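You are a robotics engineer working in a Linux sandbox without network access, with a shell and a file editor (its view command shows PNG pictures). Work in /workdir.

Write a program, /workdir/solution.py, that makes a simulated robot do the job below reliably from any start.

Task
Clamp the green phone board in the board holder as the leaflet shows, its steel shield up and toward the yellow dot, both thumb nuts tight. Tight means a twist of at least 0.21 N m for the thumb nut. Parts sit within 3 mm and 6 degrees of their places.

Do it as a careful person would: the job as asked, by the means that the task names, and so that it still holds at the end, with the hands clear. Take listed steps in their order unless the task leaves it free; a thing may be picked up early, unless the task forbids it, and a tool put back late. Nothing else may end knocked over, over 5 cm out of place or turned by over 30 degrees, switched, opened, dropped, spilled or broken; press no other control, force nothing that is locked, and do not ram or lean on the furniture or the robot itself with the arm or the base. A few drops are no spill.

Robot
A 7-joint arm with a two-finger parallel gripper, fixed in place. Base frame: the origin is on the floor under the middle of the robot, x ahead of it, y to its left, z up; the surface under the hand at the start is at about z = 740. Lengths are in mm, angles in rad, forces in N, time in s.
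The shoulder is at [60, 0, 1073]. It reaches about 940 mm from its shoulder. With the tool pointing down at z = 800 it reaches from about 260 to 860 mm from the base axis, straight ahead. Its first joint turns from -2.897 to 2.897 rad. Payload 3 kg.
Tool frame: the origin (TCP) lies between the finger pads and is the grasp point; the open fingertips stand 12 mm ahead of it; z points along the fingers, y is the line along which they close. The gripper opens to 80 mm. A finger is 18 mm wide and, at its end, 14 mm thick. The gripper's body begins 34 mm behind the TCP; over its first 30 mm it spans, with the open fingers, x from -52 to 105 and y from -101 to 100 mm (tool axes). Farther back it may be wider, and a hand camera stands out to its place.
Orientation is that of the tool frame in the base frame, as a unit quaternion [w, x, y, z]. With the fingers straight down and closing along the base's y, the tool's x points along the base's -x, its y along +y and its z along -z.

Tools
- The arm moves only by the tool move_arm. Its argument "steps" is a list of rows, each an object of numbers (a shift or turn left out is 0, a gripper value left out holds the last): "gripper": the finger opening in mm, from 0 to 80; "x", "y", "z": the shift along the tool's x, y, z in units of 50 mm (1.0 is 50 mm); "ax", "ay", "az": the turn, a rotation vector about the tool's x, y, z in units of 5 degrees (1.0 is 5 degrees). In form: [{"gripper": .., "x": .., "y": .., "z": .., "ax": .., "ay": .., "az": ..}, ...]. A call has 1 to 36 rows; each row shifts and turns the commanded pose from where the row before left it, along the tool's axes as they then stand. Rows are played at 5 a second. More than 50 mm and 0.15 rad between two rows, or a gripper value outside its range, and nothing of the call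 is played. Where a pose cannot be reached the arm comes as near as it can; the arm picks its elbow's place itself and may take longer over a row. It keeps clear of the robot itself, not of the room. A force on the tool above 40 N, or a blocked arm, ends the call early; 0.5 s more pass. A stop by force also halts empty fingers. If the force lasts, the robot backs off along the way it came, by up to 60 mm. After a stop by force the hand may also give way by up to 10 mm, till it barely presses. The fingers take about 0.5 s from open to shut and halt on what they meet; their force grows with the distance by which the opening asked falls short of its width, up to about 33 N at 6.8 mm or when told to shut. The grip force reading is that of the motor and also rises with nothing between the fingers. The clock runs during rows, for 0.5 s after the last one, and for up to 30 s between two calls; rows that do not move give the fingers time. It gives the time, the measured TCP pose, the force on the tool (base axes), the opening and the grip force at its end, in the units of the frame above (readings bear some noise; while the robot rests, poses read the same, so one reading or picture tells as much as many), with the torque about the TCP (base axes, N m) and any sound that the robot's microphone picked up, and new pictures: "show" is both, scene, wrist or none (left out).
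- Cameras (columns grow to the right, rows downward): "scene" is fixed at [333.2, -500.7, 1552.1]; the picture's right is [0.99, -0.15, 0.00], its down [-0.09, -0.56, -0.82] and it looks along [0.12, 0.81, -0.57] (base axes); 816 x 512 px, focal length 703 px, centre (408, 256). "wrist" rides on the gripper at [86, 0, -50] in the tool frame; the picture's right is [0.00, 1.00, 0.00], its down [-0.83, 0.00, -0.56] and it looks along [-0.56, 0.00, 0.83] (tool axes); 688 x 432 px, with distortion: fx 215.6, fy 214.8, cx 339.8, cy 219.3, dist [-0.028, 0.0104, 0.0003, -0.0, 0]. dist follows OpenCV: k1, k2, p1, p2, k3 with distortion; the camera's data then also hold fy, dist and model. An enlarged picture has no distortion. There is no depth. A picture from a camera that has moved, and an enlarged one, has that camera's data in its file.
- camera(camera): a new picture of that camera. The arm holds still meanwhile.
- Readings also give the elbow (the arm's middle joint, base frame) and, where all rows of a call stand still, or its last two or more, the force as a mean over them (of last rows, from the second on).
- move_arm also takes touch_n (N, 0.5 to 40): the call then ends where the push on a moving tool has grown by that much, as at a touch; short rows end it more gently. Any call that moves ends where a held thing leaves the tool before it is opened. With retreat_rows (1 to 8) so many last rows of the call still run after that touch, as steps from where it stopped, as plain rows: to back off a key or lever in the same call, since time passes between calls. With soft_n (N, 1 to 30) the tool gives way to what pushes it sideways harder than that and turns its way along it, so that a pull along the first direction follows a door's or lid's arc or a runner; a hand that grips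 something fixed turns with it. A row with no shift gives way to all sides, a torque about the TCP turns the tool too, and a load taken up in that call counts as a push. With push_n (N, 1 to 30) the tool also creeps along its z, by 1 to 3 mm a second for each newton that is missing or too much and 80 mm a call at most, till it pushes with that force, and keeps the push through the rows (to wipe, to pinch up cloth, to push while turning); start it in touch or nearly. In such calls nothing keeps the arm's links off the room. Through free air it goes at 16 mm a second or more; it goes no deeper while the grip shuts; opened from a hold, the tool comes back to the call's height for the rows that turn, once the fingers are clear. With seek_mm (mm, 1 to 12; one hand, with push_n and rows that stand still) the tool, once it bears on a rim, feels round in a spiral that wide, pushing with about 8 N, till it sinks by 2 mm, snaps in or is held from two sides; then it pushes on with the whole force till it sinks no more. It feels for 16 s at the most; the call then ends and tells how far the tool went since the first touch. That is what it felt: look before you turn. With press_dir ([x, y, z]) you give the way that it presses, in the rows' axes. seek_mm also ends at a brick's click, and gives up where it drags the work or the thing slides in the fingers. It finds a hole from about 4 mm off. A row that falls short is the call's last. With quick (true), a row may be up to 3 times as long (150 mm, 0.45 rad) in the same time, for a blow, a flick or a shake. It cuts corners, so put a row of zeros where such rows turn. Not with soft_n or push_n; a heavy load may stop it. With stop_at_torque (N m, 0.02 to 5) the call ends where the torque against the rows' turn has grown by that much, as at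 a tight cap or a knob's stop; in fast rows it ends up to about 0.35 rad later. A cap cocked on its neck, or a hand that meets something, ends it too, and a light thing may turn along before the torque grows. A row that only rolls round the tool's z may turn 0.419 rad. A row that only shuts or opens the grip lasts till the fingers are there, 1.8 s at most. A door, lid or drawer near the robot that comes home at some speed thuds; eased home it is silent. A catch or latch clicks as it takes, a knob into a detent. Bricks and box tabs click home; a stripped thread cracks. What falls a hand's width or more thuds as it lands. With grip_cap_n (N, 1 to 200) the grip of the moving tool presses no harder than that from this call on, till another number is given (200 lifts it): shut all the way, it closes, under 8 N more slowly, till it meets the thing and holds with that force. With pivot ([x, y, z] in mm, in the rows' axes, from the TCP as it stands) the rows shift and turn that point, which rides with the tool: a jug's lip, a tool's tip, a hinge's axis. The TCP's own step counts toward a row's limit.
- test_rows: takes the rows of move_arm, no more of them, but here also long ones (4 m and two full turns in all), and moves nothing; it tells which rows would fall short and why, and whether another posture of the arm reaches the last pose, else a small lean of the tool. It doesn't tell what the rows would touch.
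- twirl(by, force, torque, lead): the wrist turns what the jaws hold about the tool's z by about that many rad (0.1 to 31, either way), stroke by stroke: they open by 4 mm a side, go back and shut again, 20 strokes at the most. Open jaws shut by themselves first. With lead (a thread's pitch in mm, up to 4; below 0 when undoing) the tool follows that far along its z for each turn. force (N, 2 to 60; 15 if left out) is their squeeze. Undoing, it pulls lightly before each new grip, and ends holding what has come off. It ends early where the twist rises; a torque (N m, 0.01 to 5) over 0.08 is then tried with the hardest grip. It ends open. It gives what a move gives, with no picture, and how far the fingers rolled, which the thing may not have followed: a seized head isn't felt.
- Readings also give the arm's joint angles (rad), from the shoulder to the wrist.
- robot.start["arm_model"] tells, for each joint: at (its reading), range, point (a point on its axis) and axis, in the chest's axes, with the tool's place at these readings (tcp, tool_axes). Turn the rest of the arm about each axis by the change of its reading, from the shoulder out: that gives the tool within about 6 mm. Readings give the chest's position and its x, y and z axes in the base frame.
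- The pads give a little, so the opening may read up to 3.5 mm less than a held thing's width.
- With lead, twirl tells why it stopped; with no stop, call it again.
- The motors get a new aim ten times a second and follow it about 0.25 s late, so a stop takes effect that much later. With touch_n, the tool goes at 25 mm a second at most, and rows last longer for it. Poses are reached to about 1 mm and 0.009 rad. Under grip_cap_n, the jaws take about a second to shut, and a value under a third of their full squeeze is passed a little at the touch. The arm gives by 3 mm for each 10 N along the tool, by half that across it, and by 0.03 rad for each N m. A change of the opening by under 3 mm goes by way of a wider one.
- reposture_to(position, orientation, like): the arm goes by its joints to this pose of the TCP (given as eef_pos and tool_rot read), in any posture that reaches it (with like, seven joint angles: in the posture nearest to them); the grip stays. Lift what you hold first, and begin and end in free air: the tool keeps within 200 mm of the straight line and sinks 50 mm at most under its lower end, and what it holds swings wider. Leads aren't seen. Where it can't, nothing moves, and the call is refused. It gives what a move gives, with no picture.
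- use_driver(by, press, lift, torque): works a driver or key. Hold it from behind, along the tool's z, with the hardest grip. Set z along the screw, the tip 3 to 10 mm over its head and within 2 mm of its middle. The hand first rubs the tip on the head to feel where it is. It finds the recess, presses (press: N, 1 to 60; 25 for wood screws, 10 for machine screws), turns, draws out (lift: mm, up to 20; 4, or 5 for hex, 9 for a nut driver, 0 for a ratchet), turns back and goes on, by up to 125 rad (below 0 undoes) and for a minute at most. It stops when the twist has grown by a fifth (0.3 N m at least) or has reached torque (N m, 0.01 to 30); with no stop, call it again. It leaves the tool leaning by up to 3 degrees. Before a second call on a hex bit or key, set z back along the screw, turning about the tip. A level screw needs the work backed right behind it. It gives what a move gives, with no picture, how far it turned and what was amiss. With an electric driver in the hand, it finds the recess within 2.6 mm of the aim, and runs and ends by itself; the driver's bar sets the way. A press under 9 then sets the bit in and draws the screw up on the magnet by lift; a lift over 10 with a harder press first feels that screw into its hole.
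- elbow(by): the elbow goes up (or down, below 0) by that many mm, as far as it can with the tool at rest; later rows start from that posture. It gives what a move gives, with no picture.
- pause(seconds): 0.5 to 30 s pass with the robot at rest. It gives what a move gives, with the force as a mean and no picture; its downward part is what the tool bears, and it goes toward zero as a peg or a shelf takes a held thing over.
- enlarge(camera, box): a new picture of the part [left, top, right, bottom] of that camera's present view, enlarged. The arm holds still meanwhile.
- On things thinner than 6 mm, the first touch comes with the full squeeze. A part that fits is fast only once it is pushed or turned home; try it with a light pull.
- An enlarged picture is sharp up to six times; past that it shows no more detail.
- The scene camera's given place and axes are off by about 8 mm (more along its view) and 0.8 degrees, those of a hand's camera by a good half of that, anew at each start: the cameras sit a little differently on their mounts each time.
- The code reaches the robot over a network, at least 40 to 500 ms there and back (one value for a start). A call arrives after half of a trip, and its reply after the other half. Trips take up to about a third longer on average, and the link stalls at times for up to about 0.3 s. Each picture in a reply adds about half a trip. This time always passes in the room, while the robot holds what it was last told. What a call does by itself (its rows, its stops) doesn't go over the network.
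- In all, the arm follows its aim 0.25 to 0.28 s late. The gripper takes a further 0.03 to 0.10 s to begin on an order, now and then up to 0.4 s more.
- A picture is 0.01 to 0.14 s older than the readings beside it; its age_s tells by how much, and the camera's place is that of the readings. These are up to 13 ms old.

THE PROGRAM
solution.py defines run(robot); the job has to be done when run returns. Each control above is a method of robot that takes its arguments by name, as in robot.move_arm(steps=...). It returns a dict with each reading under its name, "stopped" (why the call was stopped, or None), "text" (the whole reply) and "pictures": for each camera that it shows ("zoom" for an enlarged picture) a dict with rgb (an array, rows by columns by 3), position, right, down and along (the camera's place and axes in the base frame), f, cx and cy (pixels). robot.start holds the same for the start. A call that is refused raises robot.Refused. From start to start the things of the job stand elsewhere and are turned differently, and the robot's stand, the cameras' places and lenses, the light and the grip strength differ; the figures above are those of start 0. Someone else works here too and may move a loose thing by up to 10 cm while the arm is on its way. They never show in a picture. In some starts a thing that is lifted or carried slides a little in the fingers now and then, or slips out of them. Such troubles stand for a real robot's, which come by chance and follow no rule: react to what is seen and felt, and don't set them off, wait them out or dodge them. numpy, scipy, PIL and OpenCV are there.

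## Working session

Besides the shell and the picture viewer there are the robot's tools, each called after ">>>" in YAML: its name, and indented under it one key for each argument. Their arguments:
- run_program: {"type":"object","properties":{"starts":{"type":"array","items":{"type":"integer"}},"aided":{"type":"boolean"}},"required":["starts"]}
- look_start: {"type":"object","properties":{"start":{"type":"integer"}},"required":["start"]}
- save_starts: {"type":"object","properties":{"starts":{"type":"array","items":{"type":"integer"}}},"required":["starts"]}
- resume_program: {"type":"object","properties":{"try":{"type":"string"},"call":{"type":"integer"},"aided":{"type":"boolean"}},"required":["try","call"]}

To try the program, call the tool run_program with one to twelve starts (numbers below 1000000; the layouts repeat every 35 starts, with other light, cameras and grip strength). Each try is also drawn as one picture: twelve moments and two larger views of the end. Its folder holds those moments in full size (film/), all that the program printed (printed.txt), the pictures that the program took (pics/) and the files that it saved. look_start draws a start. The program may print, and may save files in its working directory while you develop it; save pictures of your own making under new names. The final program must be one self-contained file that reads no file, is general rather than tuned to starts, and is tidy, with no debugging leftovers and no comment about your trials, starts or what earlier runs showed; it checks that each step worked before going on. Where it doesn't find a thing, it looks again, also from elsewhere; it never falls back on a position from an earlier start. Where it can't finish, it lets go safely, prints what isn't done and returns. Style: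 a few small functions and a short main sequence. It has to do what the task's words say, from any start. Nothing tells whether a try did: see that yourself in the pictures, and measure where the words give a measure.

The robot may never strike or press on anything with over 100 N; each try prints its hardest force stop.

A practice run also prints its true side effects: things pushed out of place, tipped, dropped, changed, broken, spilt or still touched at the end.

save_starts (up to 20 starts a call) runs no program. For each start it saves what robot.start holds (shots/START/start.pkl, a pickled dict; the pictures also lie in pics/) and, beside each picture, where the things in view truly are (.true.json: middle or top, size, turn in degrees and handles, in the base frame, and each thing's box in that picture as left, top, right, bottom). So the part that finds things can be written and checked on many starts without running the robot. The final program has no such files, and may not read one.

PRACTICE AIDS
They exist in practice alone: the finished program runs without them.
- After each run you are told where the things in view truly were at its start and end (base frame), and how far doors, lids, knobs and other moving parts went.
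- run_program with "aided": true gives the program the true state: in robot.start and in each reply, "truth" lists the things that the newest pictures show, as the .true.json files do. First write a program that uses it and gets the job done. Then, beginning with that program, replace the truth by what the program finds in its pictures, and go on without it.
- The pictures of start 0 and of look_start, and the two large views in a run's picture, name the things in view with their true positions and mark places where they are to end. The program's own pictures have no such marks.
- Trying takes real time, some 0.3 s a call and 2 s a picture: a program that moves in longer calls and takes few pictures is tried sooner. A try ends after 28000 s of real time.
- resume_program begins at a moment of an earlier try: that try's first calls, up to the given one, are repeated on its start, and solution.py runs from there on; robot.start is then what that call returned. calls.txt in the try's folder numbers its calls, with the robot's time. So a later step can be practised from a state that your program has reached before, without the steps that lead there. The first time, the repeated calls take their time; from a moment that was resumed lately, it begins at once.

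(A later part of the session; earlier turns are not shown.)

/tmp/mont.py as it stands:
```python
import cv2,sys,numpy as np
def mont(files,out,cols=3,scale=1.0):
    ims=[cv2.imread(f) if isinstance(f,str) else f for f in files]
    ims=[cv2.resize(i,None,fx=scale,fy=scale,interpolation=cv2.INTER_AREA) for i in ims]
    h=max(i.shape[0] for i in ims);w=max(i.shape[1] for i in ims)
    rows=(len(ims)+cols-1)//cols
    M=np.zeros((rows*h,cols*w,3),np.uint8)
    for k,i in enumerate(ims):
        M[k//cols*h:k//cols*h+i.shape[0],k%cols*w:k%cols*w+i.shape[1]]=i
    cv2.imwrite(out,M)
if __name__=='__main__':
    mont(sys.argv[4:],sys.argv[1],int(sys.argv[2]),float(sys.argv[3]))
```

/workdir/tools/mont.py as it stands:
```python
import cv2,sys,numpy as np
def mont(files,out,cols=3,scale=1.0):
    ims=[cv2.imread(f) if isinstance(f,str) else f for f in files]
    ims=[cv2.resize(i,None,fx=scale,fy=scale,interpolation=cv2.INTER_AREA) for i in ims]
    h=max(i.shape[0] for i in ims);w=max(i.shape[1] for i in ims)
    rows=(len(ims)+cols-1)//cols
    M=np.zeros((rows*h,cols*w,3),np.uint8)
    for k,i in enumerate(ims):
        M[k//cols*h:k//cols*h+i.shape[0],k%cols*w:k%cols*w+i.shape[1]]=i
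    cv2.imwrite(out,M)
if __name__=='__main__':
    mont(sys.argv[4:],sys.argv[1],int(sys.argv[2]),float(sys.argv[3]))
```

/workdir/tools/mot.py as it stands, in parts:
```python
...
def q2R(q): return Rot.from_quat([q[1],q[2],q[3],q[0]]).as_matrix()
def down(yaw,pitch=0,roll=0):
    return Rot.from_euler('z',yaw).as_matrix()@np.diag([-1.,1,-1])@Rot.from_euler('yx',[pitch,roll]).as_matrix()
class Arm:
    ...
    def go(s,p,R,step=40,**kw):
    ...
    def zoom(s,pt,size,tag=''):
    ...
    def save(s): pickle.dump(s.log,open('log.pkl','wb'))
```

View /workdir/view/a.png

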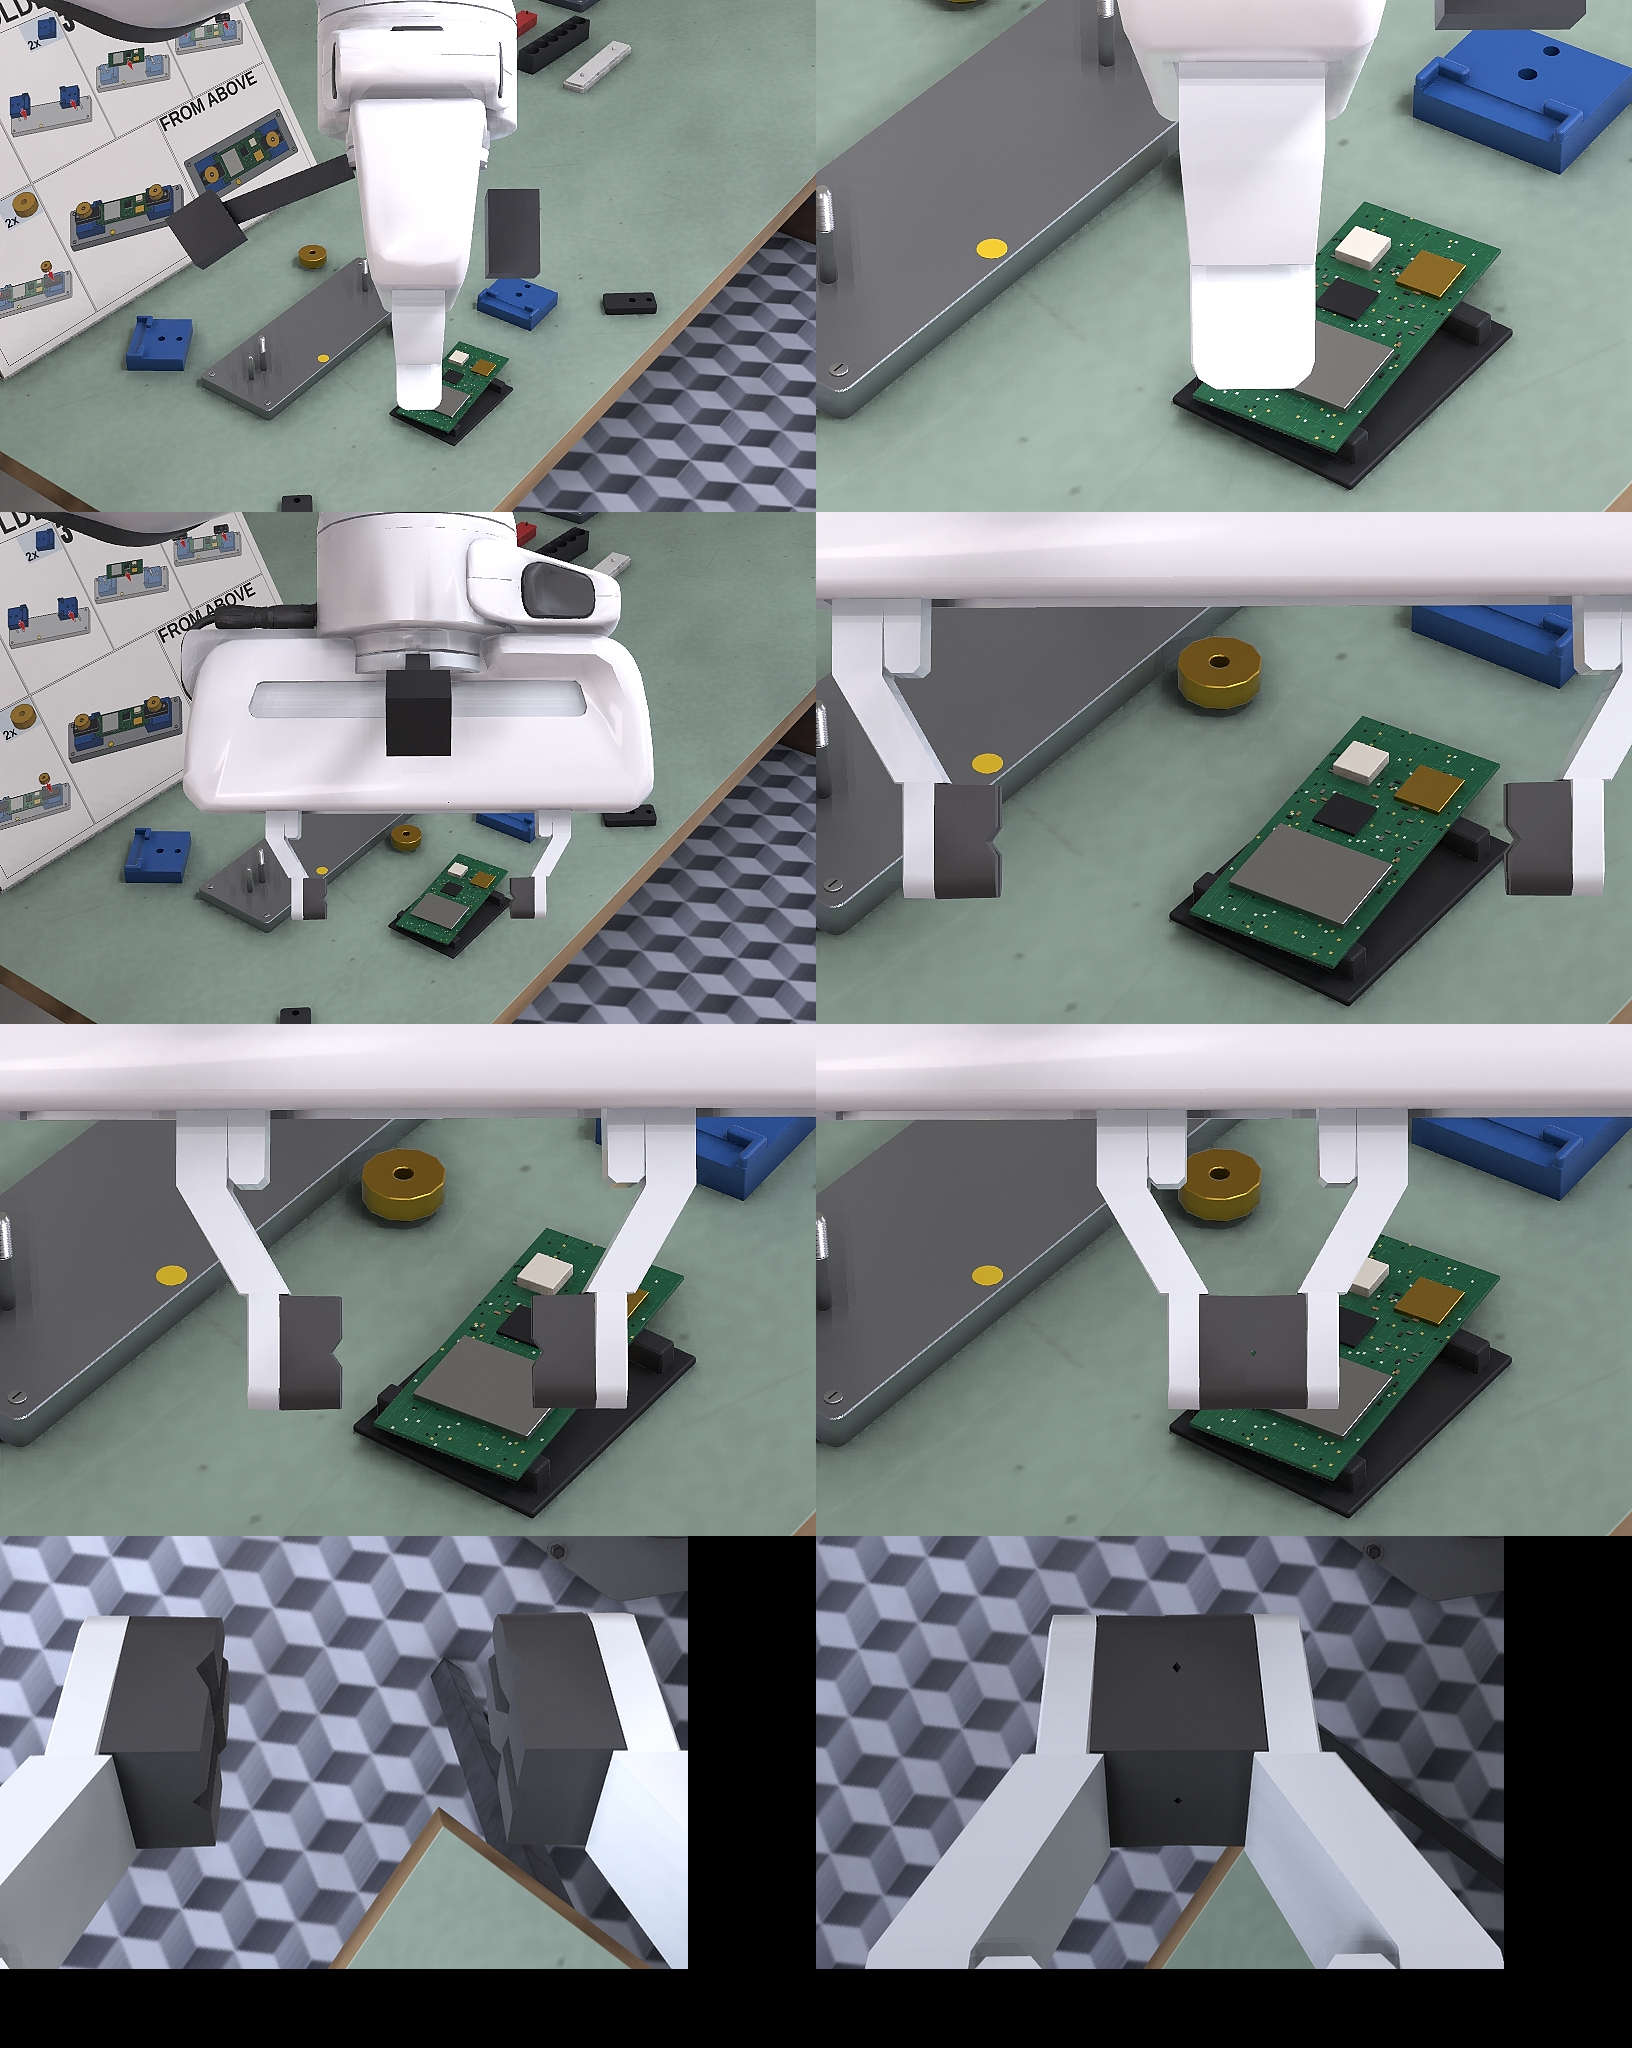

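```bash
cd /workdir; cat tools/mot.py > solution.py; cat >> solution.py <<'EOF'
def run(robot):
    a=Arm(robot)
    B=np.array([396.4,522.2,752.]);by=np.radians(44.96)
    def rz(y): return Rot.from_euler('z',y).as_matrix()
    def settle(p,R):
        for k in range(2):
            a.last=robot.pause(seconds=0.5)
            e=np.array(p)-a.last['eef_pos']
            a.go(a.p+e,R)
    def hand(tag,size=75):
        a.zoom(np.array(a.last['eef_pos'])-[0,0,5],size,tag)
    def pick(p,yaw,w,wo,tag):
        R=down(yaw)
        a.go([a.p[0],a.p[1],max(a.p[2],850)],a.R)
        a.go([p[0],p[1],850],R,gripper=wo)
        a.go(np.array(p)+[0,0,25],R); settle(np.array(p)+[0,0,25],R)
        hand(tag+'_pre',110)
        a.go(a.p-[0,0,25],R,touch_n=4)
        print(a.last['text'])
        a.go(a.p,R,gripper=0); print(a.last['text'])
        hand(tag+'_grip')
        a.go(a.p+[0,0,70],R)
        hand(tag+'_lift')
    def place(p,yaw,h,tag,wo):
        R=down(yaw)
        a.go([p[0],p[1],max(a.p[2],p[2]+h)],R)
        a.go(np.array(p)+[0,0,h],R); settle(np.array(p)+[0,0,h],R)
        hand(tag+'_hover',110)
        a.go(a.p-[0,0,h+2],R,touch_n=6); print(a.last['text'])
        a.last=robot.pause(seconds=0.6);print(a.last['text'])
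        hand(tag+'_seat',110)
        a.p=np.array(a.last['eef_pos'])
        if wo:
            a.go(a.p,R,gripper=wo); a.go(a.p+[0,0,50],R); a.zoom(p,110,tag+'_done')
    a.go([300,500,1000],down(0))
    pick([255.5,527,753.2],np.radians(170.2),58,72,'block')
    place(B+rz(by)@[-70,0,13.2],by,40,'block',68)
    y=np.radians(85)
    pick(np.array([359,294,753.2])+rz(y)@[-1.5+5,0.2,0],y,24,40,'bar')
    place(B+rz(by)@[-75,0,27.2],by+np.pi,26,'bar',32)
    pick([478.5,516.9,754],by+np.pi/2,28,40,'nut')
    place(B+rz(by)@[-72,0,34+14-4],by+np.pi/2,12,'nut',0)
    for k in range(4):
        a.last=robot.twirl(by=20,force=15,torque=0.35,lead=1.0); print(a.last['text']); print(a.last.keys())
        a.p=np.array(a.last['eef_pos']);a.R=q2R(a.last['tool_rot'])
        hand('twirl')
    a.save()
EOF
```

```text
(no output)
```

>>> run_program:
  starts: [0]

```text
start 0: the program ran to its end; ended at 317 s after 84 calls; force stops 0; side effects: none; picture: runs/005_start0/film.png
truly, at the start (base frame, mm): jaw block middle [255.0, 528.0, 749.0], turned -10.0 degrees; clamp bar middle [359.0, 294.0, 744.0], turned 85.0 degrees; jaw block middle [586.0, 541.0, 749.0], turned 48.0 degrees; clamp bar middle [689.0, 526.0, 744.0], turned -6.0 degrees; green phone board middle [505.0, 425.0, 755.0], turned 51.0 degrees; thumb nut middle [479.0, 518.0, 747.0], turned 121.0 degrees; thumb nut middle [403.0, 641.0, 747.0], turned -17.0 degrees; board holder leaflet middle [209.0, 716.0, 873.0], turned 43.0 degrees
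truly, at the end (base frame, mm): jaw block middle [251.0, 453.0, 749.0], turned -7.0 degrees; clamp bar middle [347.0, 473.0, 756.0], turned -137.0 degrees; jaw block middle [586.0, 541.0, 749.0], turned 48.0 degrees; clamp bar middle [689.0, 526.0, 744.0], turned -6.0 degrees; green phone board middle [505.0, 425.0, 755.0], turned 51.0 degrees; thumb nut middle [345.0, 472.0, 781.0], turned 96.0 degrees; board holder leaflet middle [209.0, 716.0, 873.0], turned 43.0 degrees
in tool [ 85.464   0.115 -51.692] [-0.565 -0.001  0.825] [-0.002  1.     0.001]
time: 208.3
eef_pos: [344.9, 472.2, 789.9]
tool_rot: [0.0, 0.62, 0.785, 0.003]
force: [0.9, -0.4, 0.3]
mean force: [-0.03, -0.16, 0.0]
ft_torque: [0.01, 0.01, 0.0]
gripper_width: 40.8
finger_force: 0.1
joint angles: [1.433, 0.546, -0.368, 2.183, 0.422, 0.469, 2.072]
elbow: [120.7, 223.8, 1303.0]
chest position: [-0.0, -0.1, 1073.0]
chest axes: [[1.0, 0.0, 0.0], [0.0, 1.0, 0.0], [0.0, 0.0, 1.0]]
fingers rolled: 15.708
strokes: 6
dict_keys(['stopped', 'text', 'time', 'eef_pos', 'tool_rot', 'force', 'mean force', 'ft_torque', 'gripper_width', 'finger_force', 'joint angles', 'elbow', 'chest position', 'chest axes', 'fingers rolled', 'strokes', 'pictures'])
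  zoom twirl [205, 224, 475, 394] 537.7 cam in tool [ 85.568   0.018 -51.683] [-0.564  0.     0.826] [-0.001  1.    -0.001]
time: 256.7
eef_pos: [345.1, 472.1, 790.6]
tool_rot: [0.004, -0.241, 0.97, 0.0]
force: [-0.1, 0.4, -1.0]
mean force: [-0.28, 0.21, 0.2]
ft_torque: [-0.02, -0.01, -0.03]
gripper_width: 40.4
finger_force: 0.1
joint angles: [0.984, 0.504, 0.04, 2.201, -0.059, 0.429, 0.585]
elbow: [182.6, 191.3, 1313.3]
chest position: [-0.0, -0.1, 1073.0]
chest axes: [[1.0, 0.0, 0.0], [0.0, 1.0, 0.0], [0.0, 0.0, 1.0]]
fingers rolled: 7.557
strokes: 5
stopped: the twist at the wrist rose to the torque asked for
dict_keys(['stopped', 'text', 'time', 'eef_pos', 'tool_rot', 'force', 'mean force', 'ft_torque', 'gripper_width', 'finger_force', 'joint angles', 'elbow', 'chest position', 'chest axes', 'fingers rolled', 'strokes', 'pictures'])
  zoom twirl [205, 223, 475, 393] 537.7 cam in tool [ 86.351  -0.439 -51.272] [-0.563 -0.001  0.826] [-0.001  1.     0.001]
time: 316.9
eef_pos: [345.6, 471.0, 791.7]
tool_rot: [-0.003, 0.653, 0.757, 0.0]
force: [-0.1, 0.8, 0.0]
mean force: [-0.06, -0.19, 0.01]
ft_torque: [0.01, 0.0, 0.01]
gripper_width: 40.2
finger_force: 0.1
joint angles: [1.545, 0.572, -0.478, 2.173, 0.55, 0.51, 2.066]
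elbow: [104.1, 233.0, 1295.7]
chest position: [-0.0, -0.1, 1073.0]
chest axes: [[1.0, 0.0, 0.0], [0.0, 1.0, 0.0], [0.0, 0.0, 1.0]]
fingers rolled: 14.486
strokes: 6
dict_keys(['stopped', 'text', 'time', 'eef_pos', 'tool_rot', 'force', 'mean force', 'ft_torque', 'gripper_width', 'finger_force', 'joint angles', 'elbow', 'chest position', 'chest axes', 'fingers rolled', 'strokes', 'pictures'])
  zoom twirl [205, 224, 475, 394] 537.7 cam in tool [ 85.711   0.141 -51.812] [-0.563  0.001  0.827] [ 0.     1.    -0.001]
```

```bash
cd /workdir; grep -v -E "^(chest|elbow|joint|  zoom|tool_rot|dict_keys)" runs/005_start0/printed.txt | cut -c1-170; python - <<'EOF'
import sys; sys.path.insert(0,'tools')
import pickle
from mont import mont
L=pickle.load(open('runs/005_start0/log.pkl','rb'))
print([l['tag'] for l in L])
mont([l['pic']['rgb'][...,::-1] for l in L],'view/a.png',4,0.7)
EOF
```

```text
t 1.6 err [ 0.6  0.6 -0.1] [0. 2. 0.] None [-0.3, 0.2, 0.9] 80.2 [1.204, 0.103, -0.082, 2.131, 0.014, 0.908, 1.114]
t 2.5 err [0.  0.5 0. ] [0. 0. 0.] None [1.0, -0.3, -0.1] 80.2 [1.204, 0.101, -0.082, 2.135, 0.01, 0.906, 1.117]
t 7.7 err [-0.1 -0.3  0.9] [ 3.645 -4.329  0.772] None [0.3, -0.3, 0.0] 71.8 [0.956, 0.398, 0.253, 2.18, -0.183, 0.579, -1.628]
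t 8.8 err [1.  0.3 1.8] [-2.164 -1.823  0.772] None [-0.2, 0.8, 0.6] 71.8 [1.018, 0.562, 0.178, 2.142, -0.223, 0.456, -1.602]
t 10.8 err [ 1.5 -0.1  0.8] [-2.164 -1.823  0.772] None [-0.8, -1.4, 0.0] 71.8 [1.019, 0.569, 0.176, 2.142, -0.225, 0.45, -1.599]
t 12.9 err [ 1.2 -0.1  1.1] [-2.164 -1.823  0.772] None [-0.4, 0.2, 0.4] 71.8 [1.019, 0.565, 0.178, 2.143, -0.225, 0.45, -1.599]
t 14.6 err [ 1.1  0.7 17.9] [-4.158 -1.652  0.772] stopped in row 1: the force on the tool changed by as much as was asked; the commanded pose now lies on the row's line,
time: 14.6
eef_pos: [255.2, 527.8, 770.2]
force: [0.1, -0.3, 3.0]
ft_torque: [-0.13, 0.05, -0.03]
gripper_width: 71.8
finger_force: 0.5
stopped in row 1: the force on the tool changed by as much as was asked; the commanded pose now lies on the row's line, as far along as the tool got
t 15.8 err [ 0.8  0.6 17.8] [-4.158 -1.652  0.772] None [0.1, 0.2, -0.2] 0.0 [1.023, 0.586, 0.175, 2.136, -0.234, 0.44, -1.59]
time: 15.8
eef_pos: [254.9, 527.7, 770.1]
force: [0.1, 0.2, -0.2]
mean force: [-0.02, 0.1, 0.07]
ft_torque: [-0.01, 0.02, -0.02]
gripper_width: 0.0
finger_force: 23.7
t 17.2 err [-0.1 -0.6 19.6] [-2.164 -1.823  0.772] None [-0.8, -0.1, 0.9] 0.0 [0.969, 0.417, 0.241, 2.176, -0.185, 0.569, -1.625]
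t 21.3 err [ 0.532 -0.137 17.4  ] [ 0.765 -1.848 -5.118] None [0.0, 0.2, -0.5] 0.0 [1.203, 0.398, -0.169, 2.21, 0.127, 0.543, 0.157]
t 22.2 err [ 0.132  0.263 17.   ] [ 0.     0.    -0.657] None [0.5, 0.0, -0.5] 0.0 [1.192, 0.438, -0.157, 2.203, 0.136, 0.51, 0.147]
t 24.3 err [-0.236  0.526 17.5  ] [ 0.765 -1.848 -0.657] None [-0.4, 0.0, -1.5] 0.0 [1.211, 0.48, -0.171, 2.196, 0.171, 0.476, 0.122]
t 26.3 err [-0.504  0.289 17.3  ] [ 0.765 -1.848 -0.657] None [0.3, -0.4, 0.3] 0.0 [1.211, 0.48, -0.171, 2.196, 0.171, 0.476, 0.122]
t 27.9 err [ 0.196  0.089 54.6  ] [0.    0.    1.191] stopped in row 1: the force on the tool changed by as much as was asked; the commanded pose now lies on the row's li
time: 27.9
eef_pos: [347.3, 472.6, 800.4]
force: [-0.1, -1.1, -0.4]
ft_torque: [-0.01, 0.01, 0.01]
gripper_width: 0.0
finger_force: 23.7
stopped in row 1: the force on the tool changed by as much as was asked; the commanded pose now lies on the row's line, as far along as the tool got
time: 29.2
eef_pos: [347.5, 472.6, 800.4]
force: [-0.4, 0.3, 0.2]
mean force: [-0.25, 0.06, 0.18]
ft_torque: [-0.02, -0.02, 0.03]
gripper_width: 0.0
finger_force: 24.1
t 30.8 err [0. 0. 0.] [ 0.765 -1.848  1.191] None [-0.5, -0.6, -0.1] 67.9 [1.204, 0.492, -0.166, 2.192, 0.173, 0.468, 0.119]
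t 31.9 err [ 0.6 -0.5 -1.7] [ 0.765 -1.848  1.191] None [0.5, 0.5, -0.1] 67.9 [1.218, 0.377, -0.188, 2.211, 0.129, 0.562, 0.148]
t 33.0 err [ 0.7 -0.3 -1.6] [ 0.765 -1.848  1.191] None [0.7, 0.1, 0.0] 67.9 [1.218, 0.379, -0.188, 2.21, 0.129, 0.562, 0.148]
t 34.7 err [-0.206 -0.404 -2.8  ] [ 5.405 -5.899  9.457] None [0.1, -0.5, -0.2] 40.1 [0.941, 0.099, -0.152, 2.663, 0.042, 0.372, -0.74]
t 35.8 err [-0.106 -1.604 -0.7  ] [-1.475 -1.351  3.805] None [0.5, 0.6, -1.4] 40.1 [0.927, 0.328, -0.106, 2.623, 0.176, 0.192, -0.834]
t 37.8 err [ 0.488 -0.708 -1.5  ] [-1.475 -1.351  3.805] None [0.3, 0.2, 0.8] 40.1 [0.93, 0.332, -0.108, 2.618, 0.175, 0.195, -0.831]
t 39.9 err [-0.417 -0.712 -0.8  ] [-1.475 -1.351  3.805] None [-0.3, -0.4, -0.1] 40.1 [0.932, 0.326, -0.11, 2.623, 0.173, 0.195, -0.829]
t 41.8 err [-0.217 -0.112 -1.   ] [-1.475 -1.351  3.805] None [0.4, 0.1, -0.1] 40.1 [0.897, 0.41, -0.07, 2.597, 0.194, 0.136, -0.846]
time: 41.8
eef_pos: [358.5, 298.2, 753.6]
force: [0.4, 0.1, -0.1]
ft_torque: [-0.01, -0.02, -0.02]
gripper_width: 40.1
finger_force: 0.1
t 42.9 err [-0.317 -0.112 -0.6  ] [-1.475 -1.351  3.805] None [-0.8, -1.0, 0.8] 23.7 [0.895, 0.408, -0.068, 2.599, 0.194, 0.136, -0.846]
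time: 42.9
eef_pos: [358.4, 298.2, 754.0]
force: [-0.8, -1.0, 0.8]
mean force: [-0.04, -0.14, 0.72]
ft_torque: [-0.04, 0.02, -0.02]
gripper_width: 23.7
finger_force: 32.9
t 44.3 err [-0.917 -0.412 -2.4  ] [-1.475 -1.351  3.805] None [0.2, -0.1, -0.4] 23.7 [0.97, 0.182, -0.166, 2.653, 0.091, 0.311, -0.766]
t 48.8 err [-1.43  -0.604 -0.6  ] [-1.084 -2.614 -2.506] None [0.2, 0.0, -0.7] 23.7 [0.728, 0.435, 0.283, 2.224, -0.248, 0.511, -2.719]
t 49.7 err [-1.03  -0.004 -0.6  ] [ 0.765 -1.849  3.805] None [0.0, 0.2, -0.6] 23.7 [0.737, 0.482, 0.269, 2.213, -0.276, 0.475, -2.707]
t 51.8 err [-1.36  -0.508 -1.   ] [ 0.765 -1.849  3.805] None [-1.1, 0.1, -0.1] 23.7 [0.735, 0.482, 0.269, 2.211, -0.276, 0.476, -2.71]
t 53.8 err [-1.29   0.188 -0.5  ] [ 0.765 -1.849  3.805] None [-0.6, 0.1, -0.4] 23.7 [0.735, 0.482, 0.271, 2.208, -0.276, 0.48, -2.71]
t 55.3 err [ 0.01  -0.312 23.5  ] [ 0.765 -1.849  3.805] stopped in row 1: the force on the tool changed by as much as was asked; the commanded pose now lies on the row's
time: 55.3
eef_pos: [344.7, 469.4, 801.8]
force: [0.3, -0.2, 1.0]
ft_torque: [-0.03, 0.0, -0.02]
gripper_width: 23.7
finger_force: 32.7
stopped in row 1: the force on the tool changed by as much as was asked; the commanded pose now lies on the row's line, as far along as the tool got
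time: 56.6
eef_pos: [344.0, 469.6, 801.9]
force: [-0.3, 0.8, -0.5]
mean force: [0.1, -0.13, 0.18]
ft_torque: [0.02, 0.02, 0.05]
gripper_width: 23.7
finger_force: 33.6
t 58.0 err [ 0.  -0.1  0. ] [ 0.765 -1.849  3.805] None [0.9, -0.4, 0.2] 31.5 [0.735, 0.492, 0.269, 2.206, -0.283, 0.473, -2.705]
t 59.0 err [ 0.   0.6 -1.4] [ 0.765 -1.849  3.805] None [0.3, 0.3, 0.0] 31.5 [0.688, 0.38, 0.328, 2.222, -0.227, 0.569, -2.745]
t 60.2 err [ 0.   1.  -1.2] [ 0.765 -1.849  3.805] None [-0.5, 0.2, 0.5] 31.5 [0.689, 0.38, 0.328, 2.22, -0.227, 0.569, -2.744]
t 63.3 err [-0.9 -0.4 -0.1] [-4.778  4.147 -2.409] None [-0.2, -0.4, -1.3] 39.4 [0.88, 0.632, 0.012, 1.749, -0.009, 0.766, -1.457]
t 64.5 err [-0.5  0.7  0.3] [-2.928  3.379  0.206] None [-0.2, 0.3, -0.3] 39.4 [0.892, 0.771, -0.002, 1.717, 0.002, 0.656, -1.466]
t 66.5 err [-0.1 -0.1  0.8] [-2.928  3.379  0.206] None [0.2, 0.3, -0.8] 39.4 [0.89, 0.771, 0.0, 1.719, 0.002, 0.654, -1.468]
t 68.6 err [0.3 0.2 0. ] [-2.928  3.379  0.206] None [0.3, 0.6, 0.4] 39.4 [0.89, 0.775, 0.0, 1.714, 0.0, 0.656, -1.468]
t 70.6 err [0.6 0.4 0.1] [-2.928  3.379  0.206] None [0.3, 0.3, -0.3] 39.4 [0.887, 0.829, 0.003, 1.693, -0.003, 0.623, -1.464]
time: 70.6
eef_pos: [479.2, 517.4, 753.3]
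force: [0.3, 0.3, -0.3]
ft_torque: [-0.01, -0.01, -0.02]
gripper_width: 39.4
finger_force: 0.0
t 71.7 err [0.5 0.3 0. ] [-2.928  3.379  0.206] None [-0.5, -0.8, 0.9] 25.6 [0.887, 0.829, 0.003, 1.693, -0.003, 0.623, -1.464]
time: 71.7
eef_pos: [479.1, 517.3, 753.2]
force: [-0.5, -0.8, 0.9]
mean force: [-0.29, -0.05, -0.39]
ft_torque: [-0.01, -0.01, 0.0]
gripper_width: 25.6
finger_force: 33.0
t 73.2 err [-0.9  0.7  1.3] [0.    0.    0.206] None [-0.1, -0.1, -0.5] 25.6 [0.878, 0.681, 0.016, 1.745, -0.014, 0.717, -1.456]
t 74.9 err [ 0.847  0.476 -0.6  ] [0.    0.    0.206] None [0.2, 0.3, -0.7] 25.6 [1.002, 0.428, 0.023, 2.21, -0.021, 0.504, -1.316]
t 75.8 err [ 1.247  0.676 -0.3  ] [0.    0.    0.206] None [-0.3, 0.2, -1.0] 25.6 [0.998, 0.464, 0.024, 2.203, -0.024, 0.475, -1.316]
t 77.9 err [ 0.194  0.452 -0.2  ] [0.    0.    2.053] None [-0.2, 0.8, -0.1] 25.6 [1.0, 0.461, 0.024, 2.21, -0.024, 0.471, -1.312]
t 79.9 err [ 0.642 -0.172  0.4  ] [0.    0.    0.206] None [0.1, -0.3, -0.5] 25.6 [0.998, 0.459, 0.026, 2.208, -0.024, 0.475, -1.314]
t 81.4 err [ 0.142  0.428 -0.5  ] [0.    0.    0.206] None [0.2, 1.6, -0.7] 25.6 [0.997, 0.496, 0.026, 2.199, -0.028, 0.447, -1.311]
time: 81.4
eef_pos: [345.3, 471.4, 793.9]
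force: [0.2, 1.6, -0.7]
ft_torque: [0.01, 0.0, -0.03]
gripper_width: 25.6
finger_force: 32.9
time: 82.7
eef_pos: [345.3, 471.4, 794.0]
force: [-0.6, 1.7, -0.8]
mean force: [0.15, 1.65, -0.87]
ft_torque: [0.04, -0.01, 0.0]
gripper_width: 25.6
finger_force: 33.1
time: 146.5
eef_pos: [345.0, 472.9, 791.4]
force: [0.5, 0.4, 0.6]
mean force: [0.13, 0.18, -0.04]
ft_torque: [-0.01, 0.0, 0.0]
gripper_width: 40.8
finger_force: 0.0
fingers rolled: 19.373
strokes: 7
time: 208.3
eef_pos: [344.9, 472.2, 789.9]
force: [0.9, -0.4, 0.3]
mean force: [-0.03, -0.16, 0.0]
ft_torque: [0.01, 0.01, 0.0]
gripper_width: 40.8
finger_force: 0.1
fingers rolled: 15.708
strokes: 6
time: 256.7
eef_pos: [345.1, 472.1, 790.6]
force: [-0.1, 0.4, -1.0]
mean force: [-0.28, 0.21, 0.2]
ft_torque: [-0.02, -0.01, -0.03]
gripper_width: 40.4
finger_force: 0.1
fingers rolled: 7.557
strokes: 5
stopped: the twist at the wrist rose to the torque asked for
time: 316.9
eef_pos: [345.6, 471.0, 791.7]
force: [-0.1, 0.8, 0.0]
mean force: [-0.06, -0.19, 0.01]
ft_torque: [0.01, 0.0, 0.01]
gripper_width: 40.2
finger_force: 0.1
fingers rolled: 14.486
strokes: 6
['block_pre', 'block_grip', 'block_lift', 'block_hover', 'block_seat', 'block_done', 'bar_pre', 'bar_grip', 'bar_lift', 'bar_hover', 'bar_seat', 'bar_done', 'nut_pre', 'nut_grip', 'nut_lift', 'nut_hover', 'nut_seat', 'twirl', 'twirl', 'twirl', 'twirl']
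```

View /workdir/view/a.png

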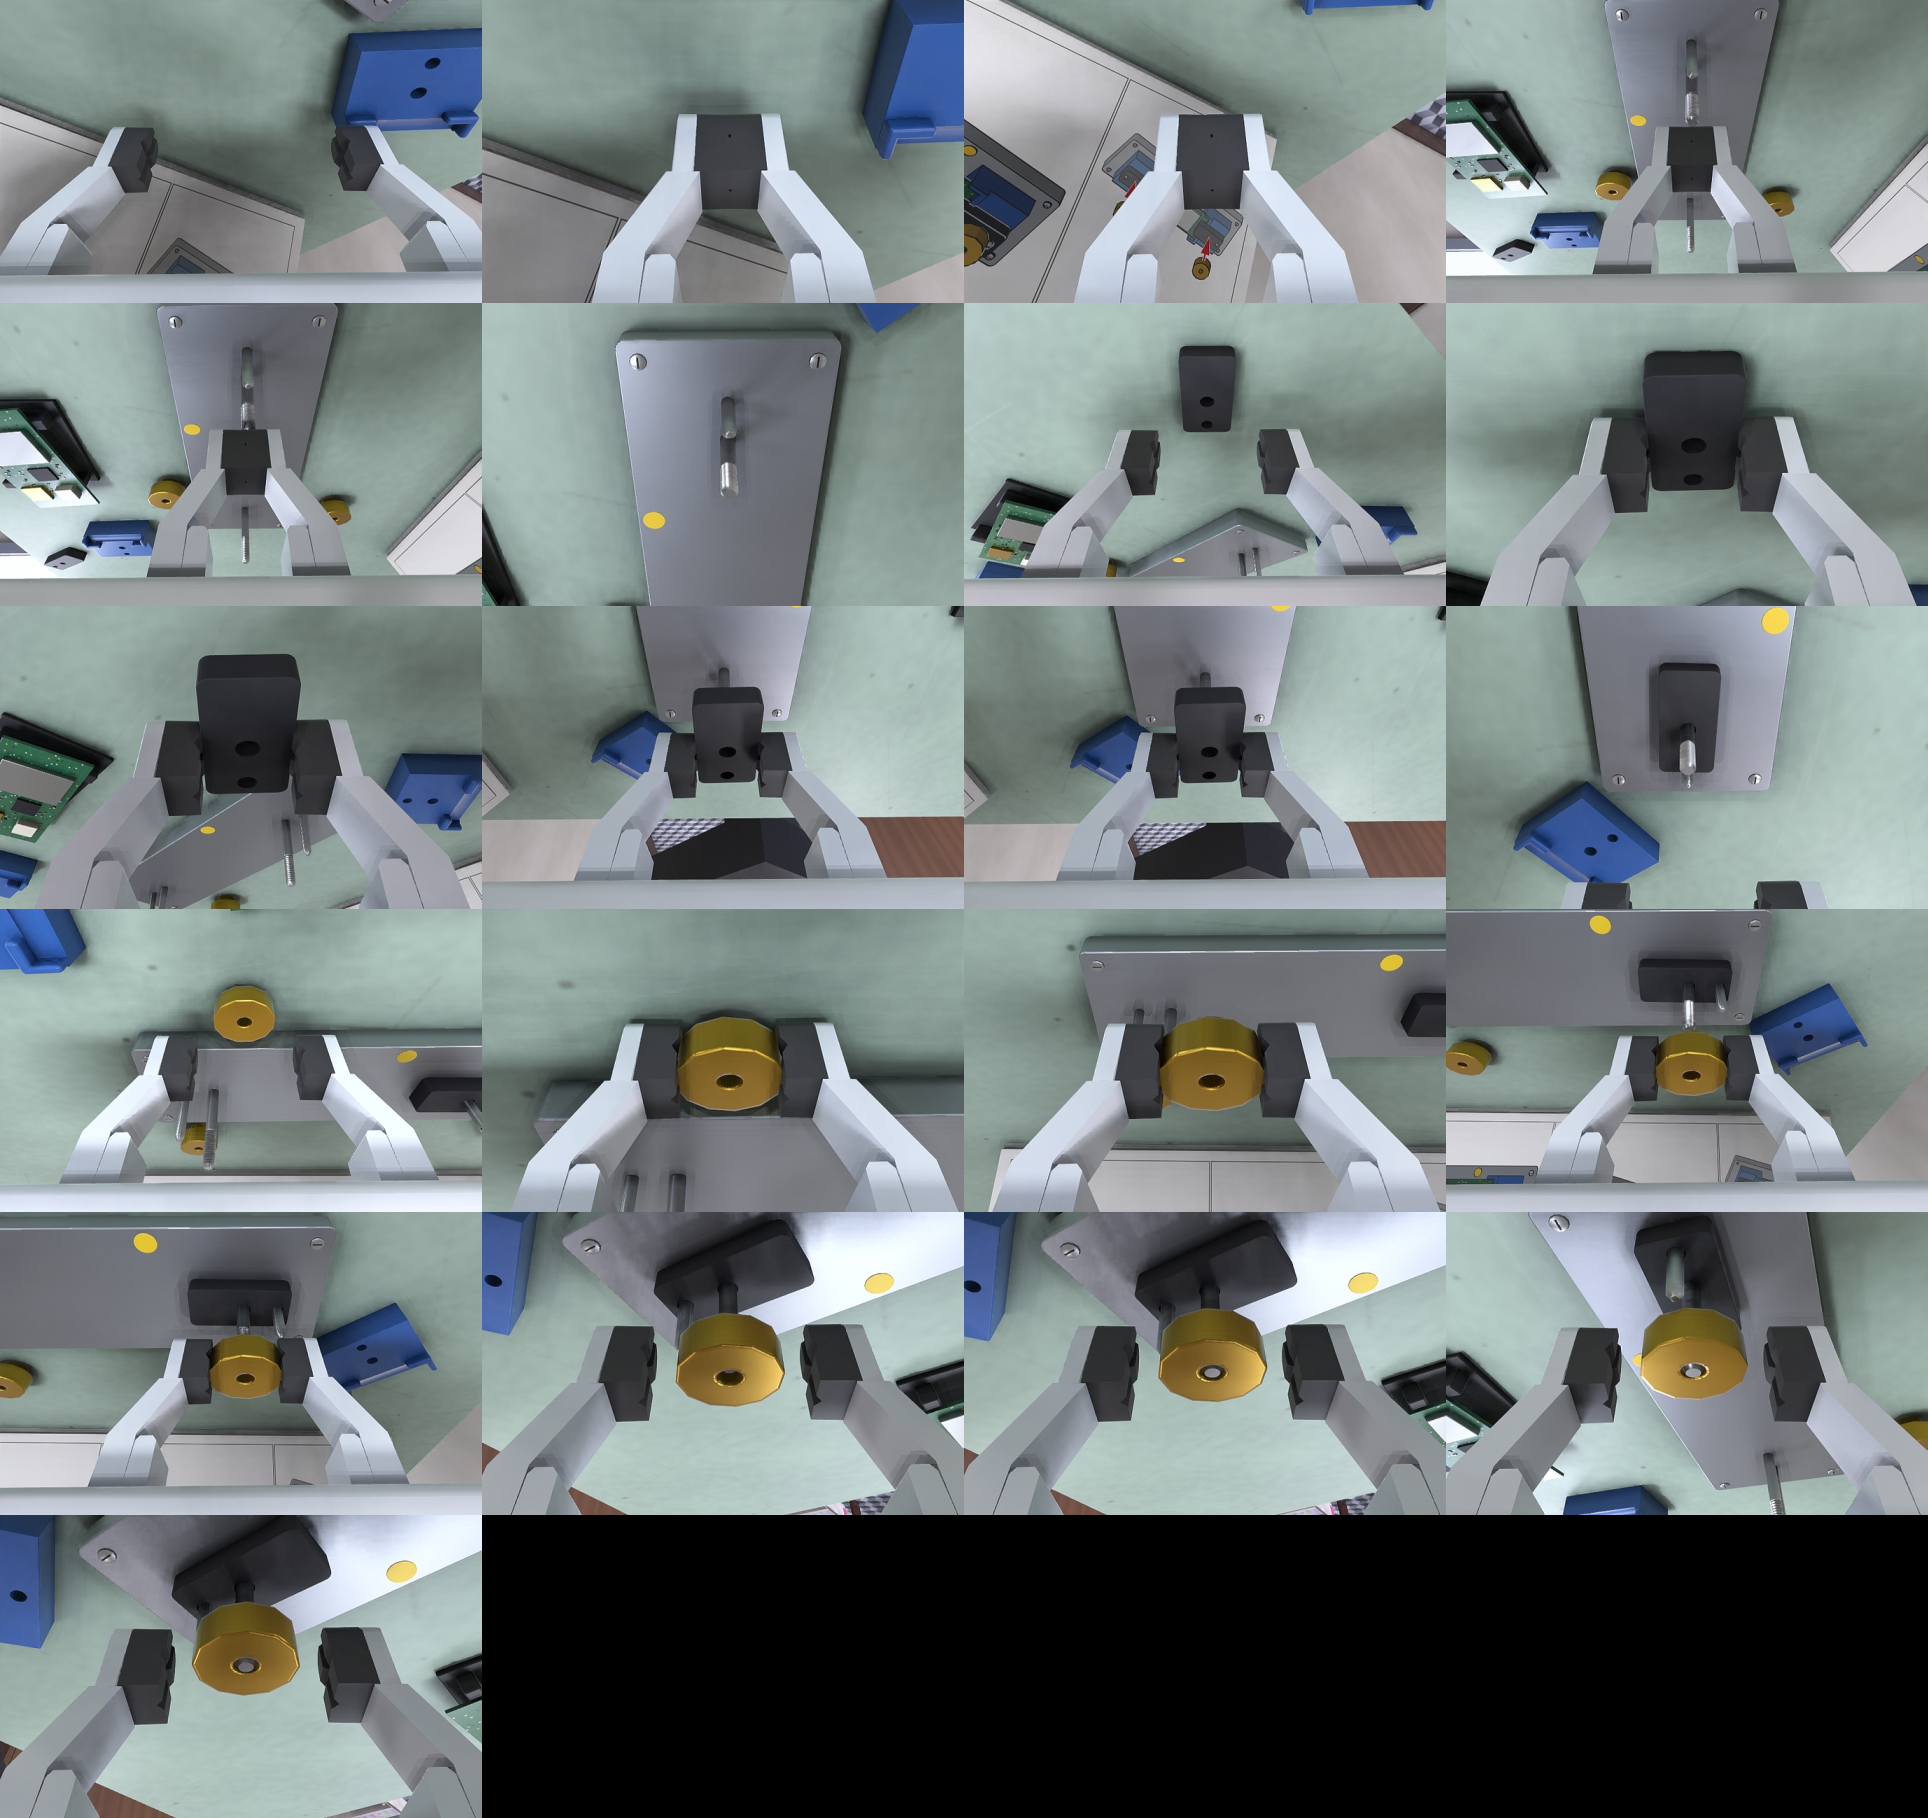

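```bash
cd /workdir; mkdir -p src; cat > src/a_geom.py <<'EOF'
import itertools
from typing import NamedTuple

import cv2
import numpy as np
from scipy.optimize import least_squares
from scipy.spatial.transform import Rotation

TABLE_Z = 740.0
SHOULDER = np.array([60.0, 0.0, 1073.0])


# ---------------------------------------------------------------- poses (4 x 4, mm)

def pose(shift=(0, 0, 0), turn=(0, 0, 0)):
    T = np.eye(4)
    T[:3, :3] = Rotation.from_rotvec(turn).as_matrix()
    T[:3, 3] = shift
    return T


def flat(x=0.0, y=0.0, z=0.0, yaw=0.0):
    return pose((x, y, z), (0, 0, yaw))


def inv(T):
    return np.linalg.inv(T)


def apply(T, points):
    return np.asarray(points) @ T[:3, :3].T + T[:3, 3]


def turn_of(T):
    return Rotation.from_matrix(T[:3, :3]).as_rotvec()


def yaw_of(T):
    return np.arctan2(T[1, 0], T[0, 0])


def tilt_of(T):
    return np.arccos(np.clip(T[2, 2], -1, 1))


def apart(A, B):
    return np.linalg.norm(A[:3, 3] - B[:3, 3])


def raised(T, height):
    return flat(z=height) @ T


def unit(v):
    return v / np.maximum(np.linalg.norm(v, axis=-1, keepdims=True), 1e-9)


EOF
cat > src/b_view.py <<'EOF'
# ---------------------------------------------------------------- pictures

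class View:
    """A picture with its camera; mount corrects the camera's reported pose."""

    def __init__(self, picture, mount=np.eye(4)):
        self.picture, self.mount = picture, mount
        self.reported = np.eye(4)
        axes = np.column_stack([picture["right"], picture["down"], picture["along"]])
        self.reported[:3, :3] = Rotation.from_matrix(axes).as_matrix()
        self.reported[:3, 3] = picture["position"]
        self.image = np.log(picture["rgb"].astype(np.float32) + 16)
        self.size = np.array(self.image.shape[1::-1])

    @property
    def camera(self):
        return self.reported @ self.mount

    def project(self, points):
        p = self.picture
        local = apply(inv(self.camera), points)
        x, y = np.moveaxis(local[..., :2] / np.maximum(local[..., 2:], 1e-3), -1, 0)
        k1, k2, p1, p2, k3 = p.get("dist", np.zeros(5))
        r2 = np.minimum(x * x + y * y, 9)
        radial = 1 + r2 * (k1 + r2 * (k2 + r2 * k3))
        x, y = x * radial + 2 * p1 * x * y + p2 * (r2 + 2 * x * x), y * radial + 2 * p2 * x * y + p1 * (r2 + 2 * y * y)
        return np.stack([p["f"] * x + p["cx"], p.get("fy", p["f"]) * y + p["cy"]], -1)

    def shows(self, pixels, margin=0):
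        return np.all((pixels > margin) & (pixels < self.size - margin), -1)

    def sample(self, pixels):
        at = np.clip(pixels - 0.5, -10, 10000).astype(np.float32)
        return cv2.remap(self.image, at[..., 0], at[..., 1], cv2.INTER_LINEAR, borderMode=cv2.BORDER_REPLICATE)


class TopMap:
    """A picture redrawn as seen from above at one height, sorted by colour against the table's."""

    def __init__(self, view, middle, half, z, step):
        self.z, self.step, self.corner = z, step, np.asarray(middle[:2]) - half
        ticks = np.arange(0, 2 * half, step)
        self.points = np.stack(np.broadcast_arrays(*np.meshgrid(ticks, ticks), 0), -1) + [*self.corner, z]
        pixels = view.project(self.points)
        self.seen = view.shows(pixels)
        r, g, b = np.moveaxis(view.sample(pixels), -1, 0)
        greenish = self.seen & (r - g < -0.04) & (r - g > -0.45) & (b - g < 0.03) & (b - g > -0.4)
        table = [np.median(c[greenish]) if greenish.any() else 0 for c in (r - g, b - g, g)]
        red, blue, light = r - g - table[0], b - g - table[1], g - table[2]
        colours = {
            "table": (np.hypot(red, blue) < 0.1) & (light > -0.7),
            "blue": (blue > 0.36) & (blue - red > 0.42),
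            "brass": (blue < -0.3) & (red > 0.1),
            "green": (red < -0.22) & (blue < 0.1),
            "grey": (red > 0.04) & (blue > 0.02) & (red + blue > 0.17) & (abs(red - blue) < 0.25),
            "black": (light < -0.45) & (red > 0.0) & (blue > 0.0) & (abs(red - blue) < 0.25)}
        self.masks = {name: (mask & self.seen).astype(np.float32) for name, mask in colours.items()}
        self.light = light

    def at(self, mask, points):
        cell = np.clip(np.round((points[..., :2] - self.corner) / self.step).astype(int), 0, len(mask) - 1)
        return mask[cell[..., 1], cell[..., 0]]

    def share(self, mask, size, yaw, ring=0.0):
        """For each place, how much of a rectangle there (or of a ring round it) the mask covers."""
        reach = int((np.hypot(*size) / 2 + 1.5 * ring) / self.step) + 1
        x, y = np.meshgrid(*2 * [np.arange(-reach, reach + 1) * self.step])
        c, s = np.cos(yaw), np.sin(yaw)
        beyond = np.maximum(abs(c * x + s * y) - size[0] / 2, abs(c * y - s * x) - size[1] / 2)
        kernel = ((beyond > ring / 3) & (beyond < ring) if ring else beyond < 0).astype(np.float32)
        return cv2.filter2D(mask, -1, kernel / kernel.sum(), borderType=cv2.BORDER_CONSTANT)

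    def rectangles(self, inside, outside, size, count, turns=24):
        """The best matches of a rectangle, as (score, pose)."""
        yaws = np.arange(turns) * np.pi / turns
        scores = np.array([self.share(inside, size, a) * self.share(outside, size, a, 9 + self.step) for a in yaws])
        best, found = scores.max(0), []
        for _ in range(count):
            row, col = np.unravel_index(best.argmax(), best.shape)
            found.append((best[row, col], flat(*self.points[row, col], yaws[scores[:, row, col].argmax()])))
            best[np.linalg.norm(self.points - self.points[row, col], axis=-1) < 0.9 * min(size)] = -1
        return found


EOF
cat src/a_geom.py src/b_view.py > /tmp/lib.py; cat > /tmp/t1.py <<'EOF'
import sys,pickle,time; sys.path[:0]=['/tmp','tools']
from lib import *
from mont import mont
ims=[]
for i in range(20):
    s=pickle.load(open(f'shots/{i}/start.pkl','rb'))
    t=time.time()
    m=TopMap(View(s['pictures']['scene']),SHOULDER,950,750,4)
    f=m.rectangles(m.masks['grey'],m.masks['table'],(222,80),3,36)
    print(i,[(round(float(a),2),T[:2,3].round(),int(np.degrees(yaw_of(T)))) for a,T in f],round(time.time()-t,2))
    im=np.zeros(m.seen.shape+(3,),np.uint8)
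    for k,c in dict(table=(90,120,90),grey=(200,200,200),black=(90,0,90),blue=(255,0,0),brass=(0,200,255),green=(0,255,0)).items(): im[m.masks[k]>0]=c
    c=((f[0][1][:2,3]-m.corner)/m.step).astype(int)
    ims.append(np.pad(im,((100,100),(100,100),(0,0)))[c[1]:c[1]+200,c[0]:c[0]+200][::-1])
mont(ims,'view/a.png',5,2)
EOF
python /tmp/t1.py
```

```text
0 [(0.66, array([402., 530.]), 45), (0.46, array([178., 610.]), 45), (0.45, array([450., 586.]), 50)] 0.84
1 [(0.8, array([534., 510.]), 135), (0.53, array([582., 454.]), 130), (0.51, array([482., 562.]), 130)] 0.74
2 [(0.87, array([610., 522.]), 135), (0.52, array([662., 470.]), 135), (0.51, array([558., 574.]), 135)] 0.75
3 [(0.86, array([590., 382.]), 135), (0.56, array([642., 326.]), 130), (0.52, array([538., 434.]), 135)] 0.75
4 [(0.89, array([510., 466.]), 135), (0.53, array([566., 418.]), 140), (0.53, array([458., 518.]), 135)] 0.76
5 [(0.69, array([470., 566.]), 135), (0.42, array([414., 614.]), 140), (0.39, array([522., 514.]), 135)] 0.75
6 [(0.93, array([642., 410.]), 135), (0.54, array([590., 462.]), 135), (0.47, array([694., 358.]), 135)] 0.76
7 [(0.77, array([494., 542.]), 135), (0.48, array([542., 486.]), 130), (0.47, array([442., 598.]), 130)] 0.77
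8 [(0.78, array([534., 430.]), 135), (0.52, array([486., 486.]), 130), (0.48, array([582., 374.]), 130)] 0.84
9 [(0.92, array([526., 586.]), 135), (0.56, array([578., 534.]), 135), (0.49, array([718., 174.]), 155)] 0.84
10 [(0.9, array([734., 298.]), 89), (0.62, array([734., 226.]), 89), (0.52, array([738., 370.]), 89)] 0.77
11 [(0.85, array([506., 450.]), 135), (0.53, array([598., 654.]), 140), (0.5, array([558., 398.]), 135)] 0.81
12 [(0.78, array([370., 606.]), 135), (0.47, array([418., 550.]), 130), (0.46, array([318., 658.]), 135)] 0.73
13 [(0.91, array([586., 558.]), 135), (0.53, array([638., 506.]), 135), (0.52, array([530., 606.]), 140)] 0.74
14 [(0.9, array([634., 438.]), 135), (0.5, array([690., 374.]), 130), (0.5, array([578., 486.]), 140)] 0.74
15 [(0.98, array([198., 638.]), 0), (0.58, array([270., 638.]), 0), (0.51, array([126., 638.]), 0)] 0.75
16 [(0.79, array([578., 562.]), 135), (0.44, array([698., 766.]), 130), (0.42, array([526., 614.]), 135)] 0.74
17 [(0.84, array([498., 566.]), 135), (0.57, array([550., 514.]), 135), (0.5, array([450., 622.]), 130)] 0.71
18 [(0.68, array([538., 510.]), 135), (0.44, array([482., 558.]), 140), (0.4, array([670., 662.]), 130)] 0.72
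19 [(0.87, array([538., 526.]), 135), (0.56, array([850., 226.]), 0), (0.53, array([490., 582.]), 130)] 0.75
```

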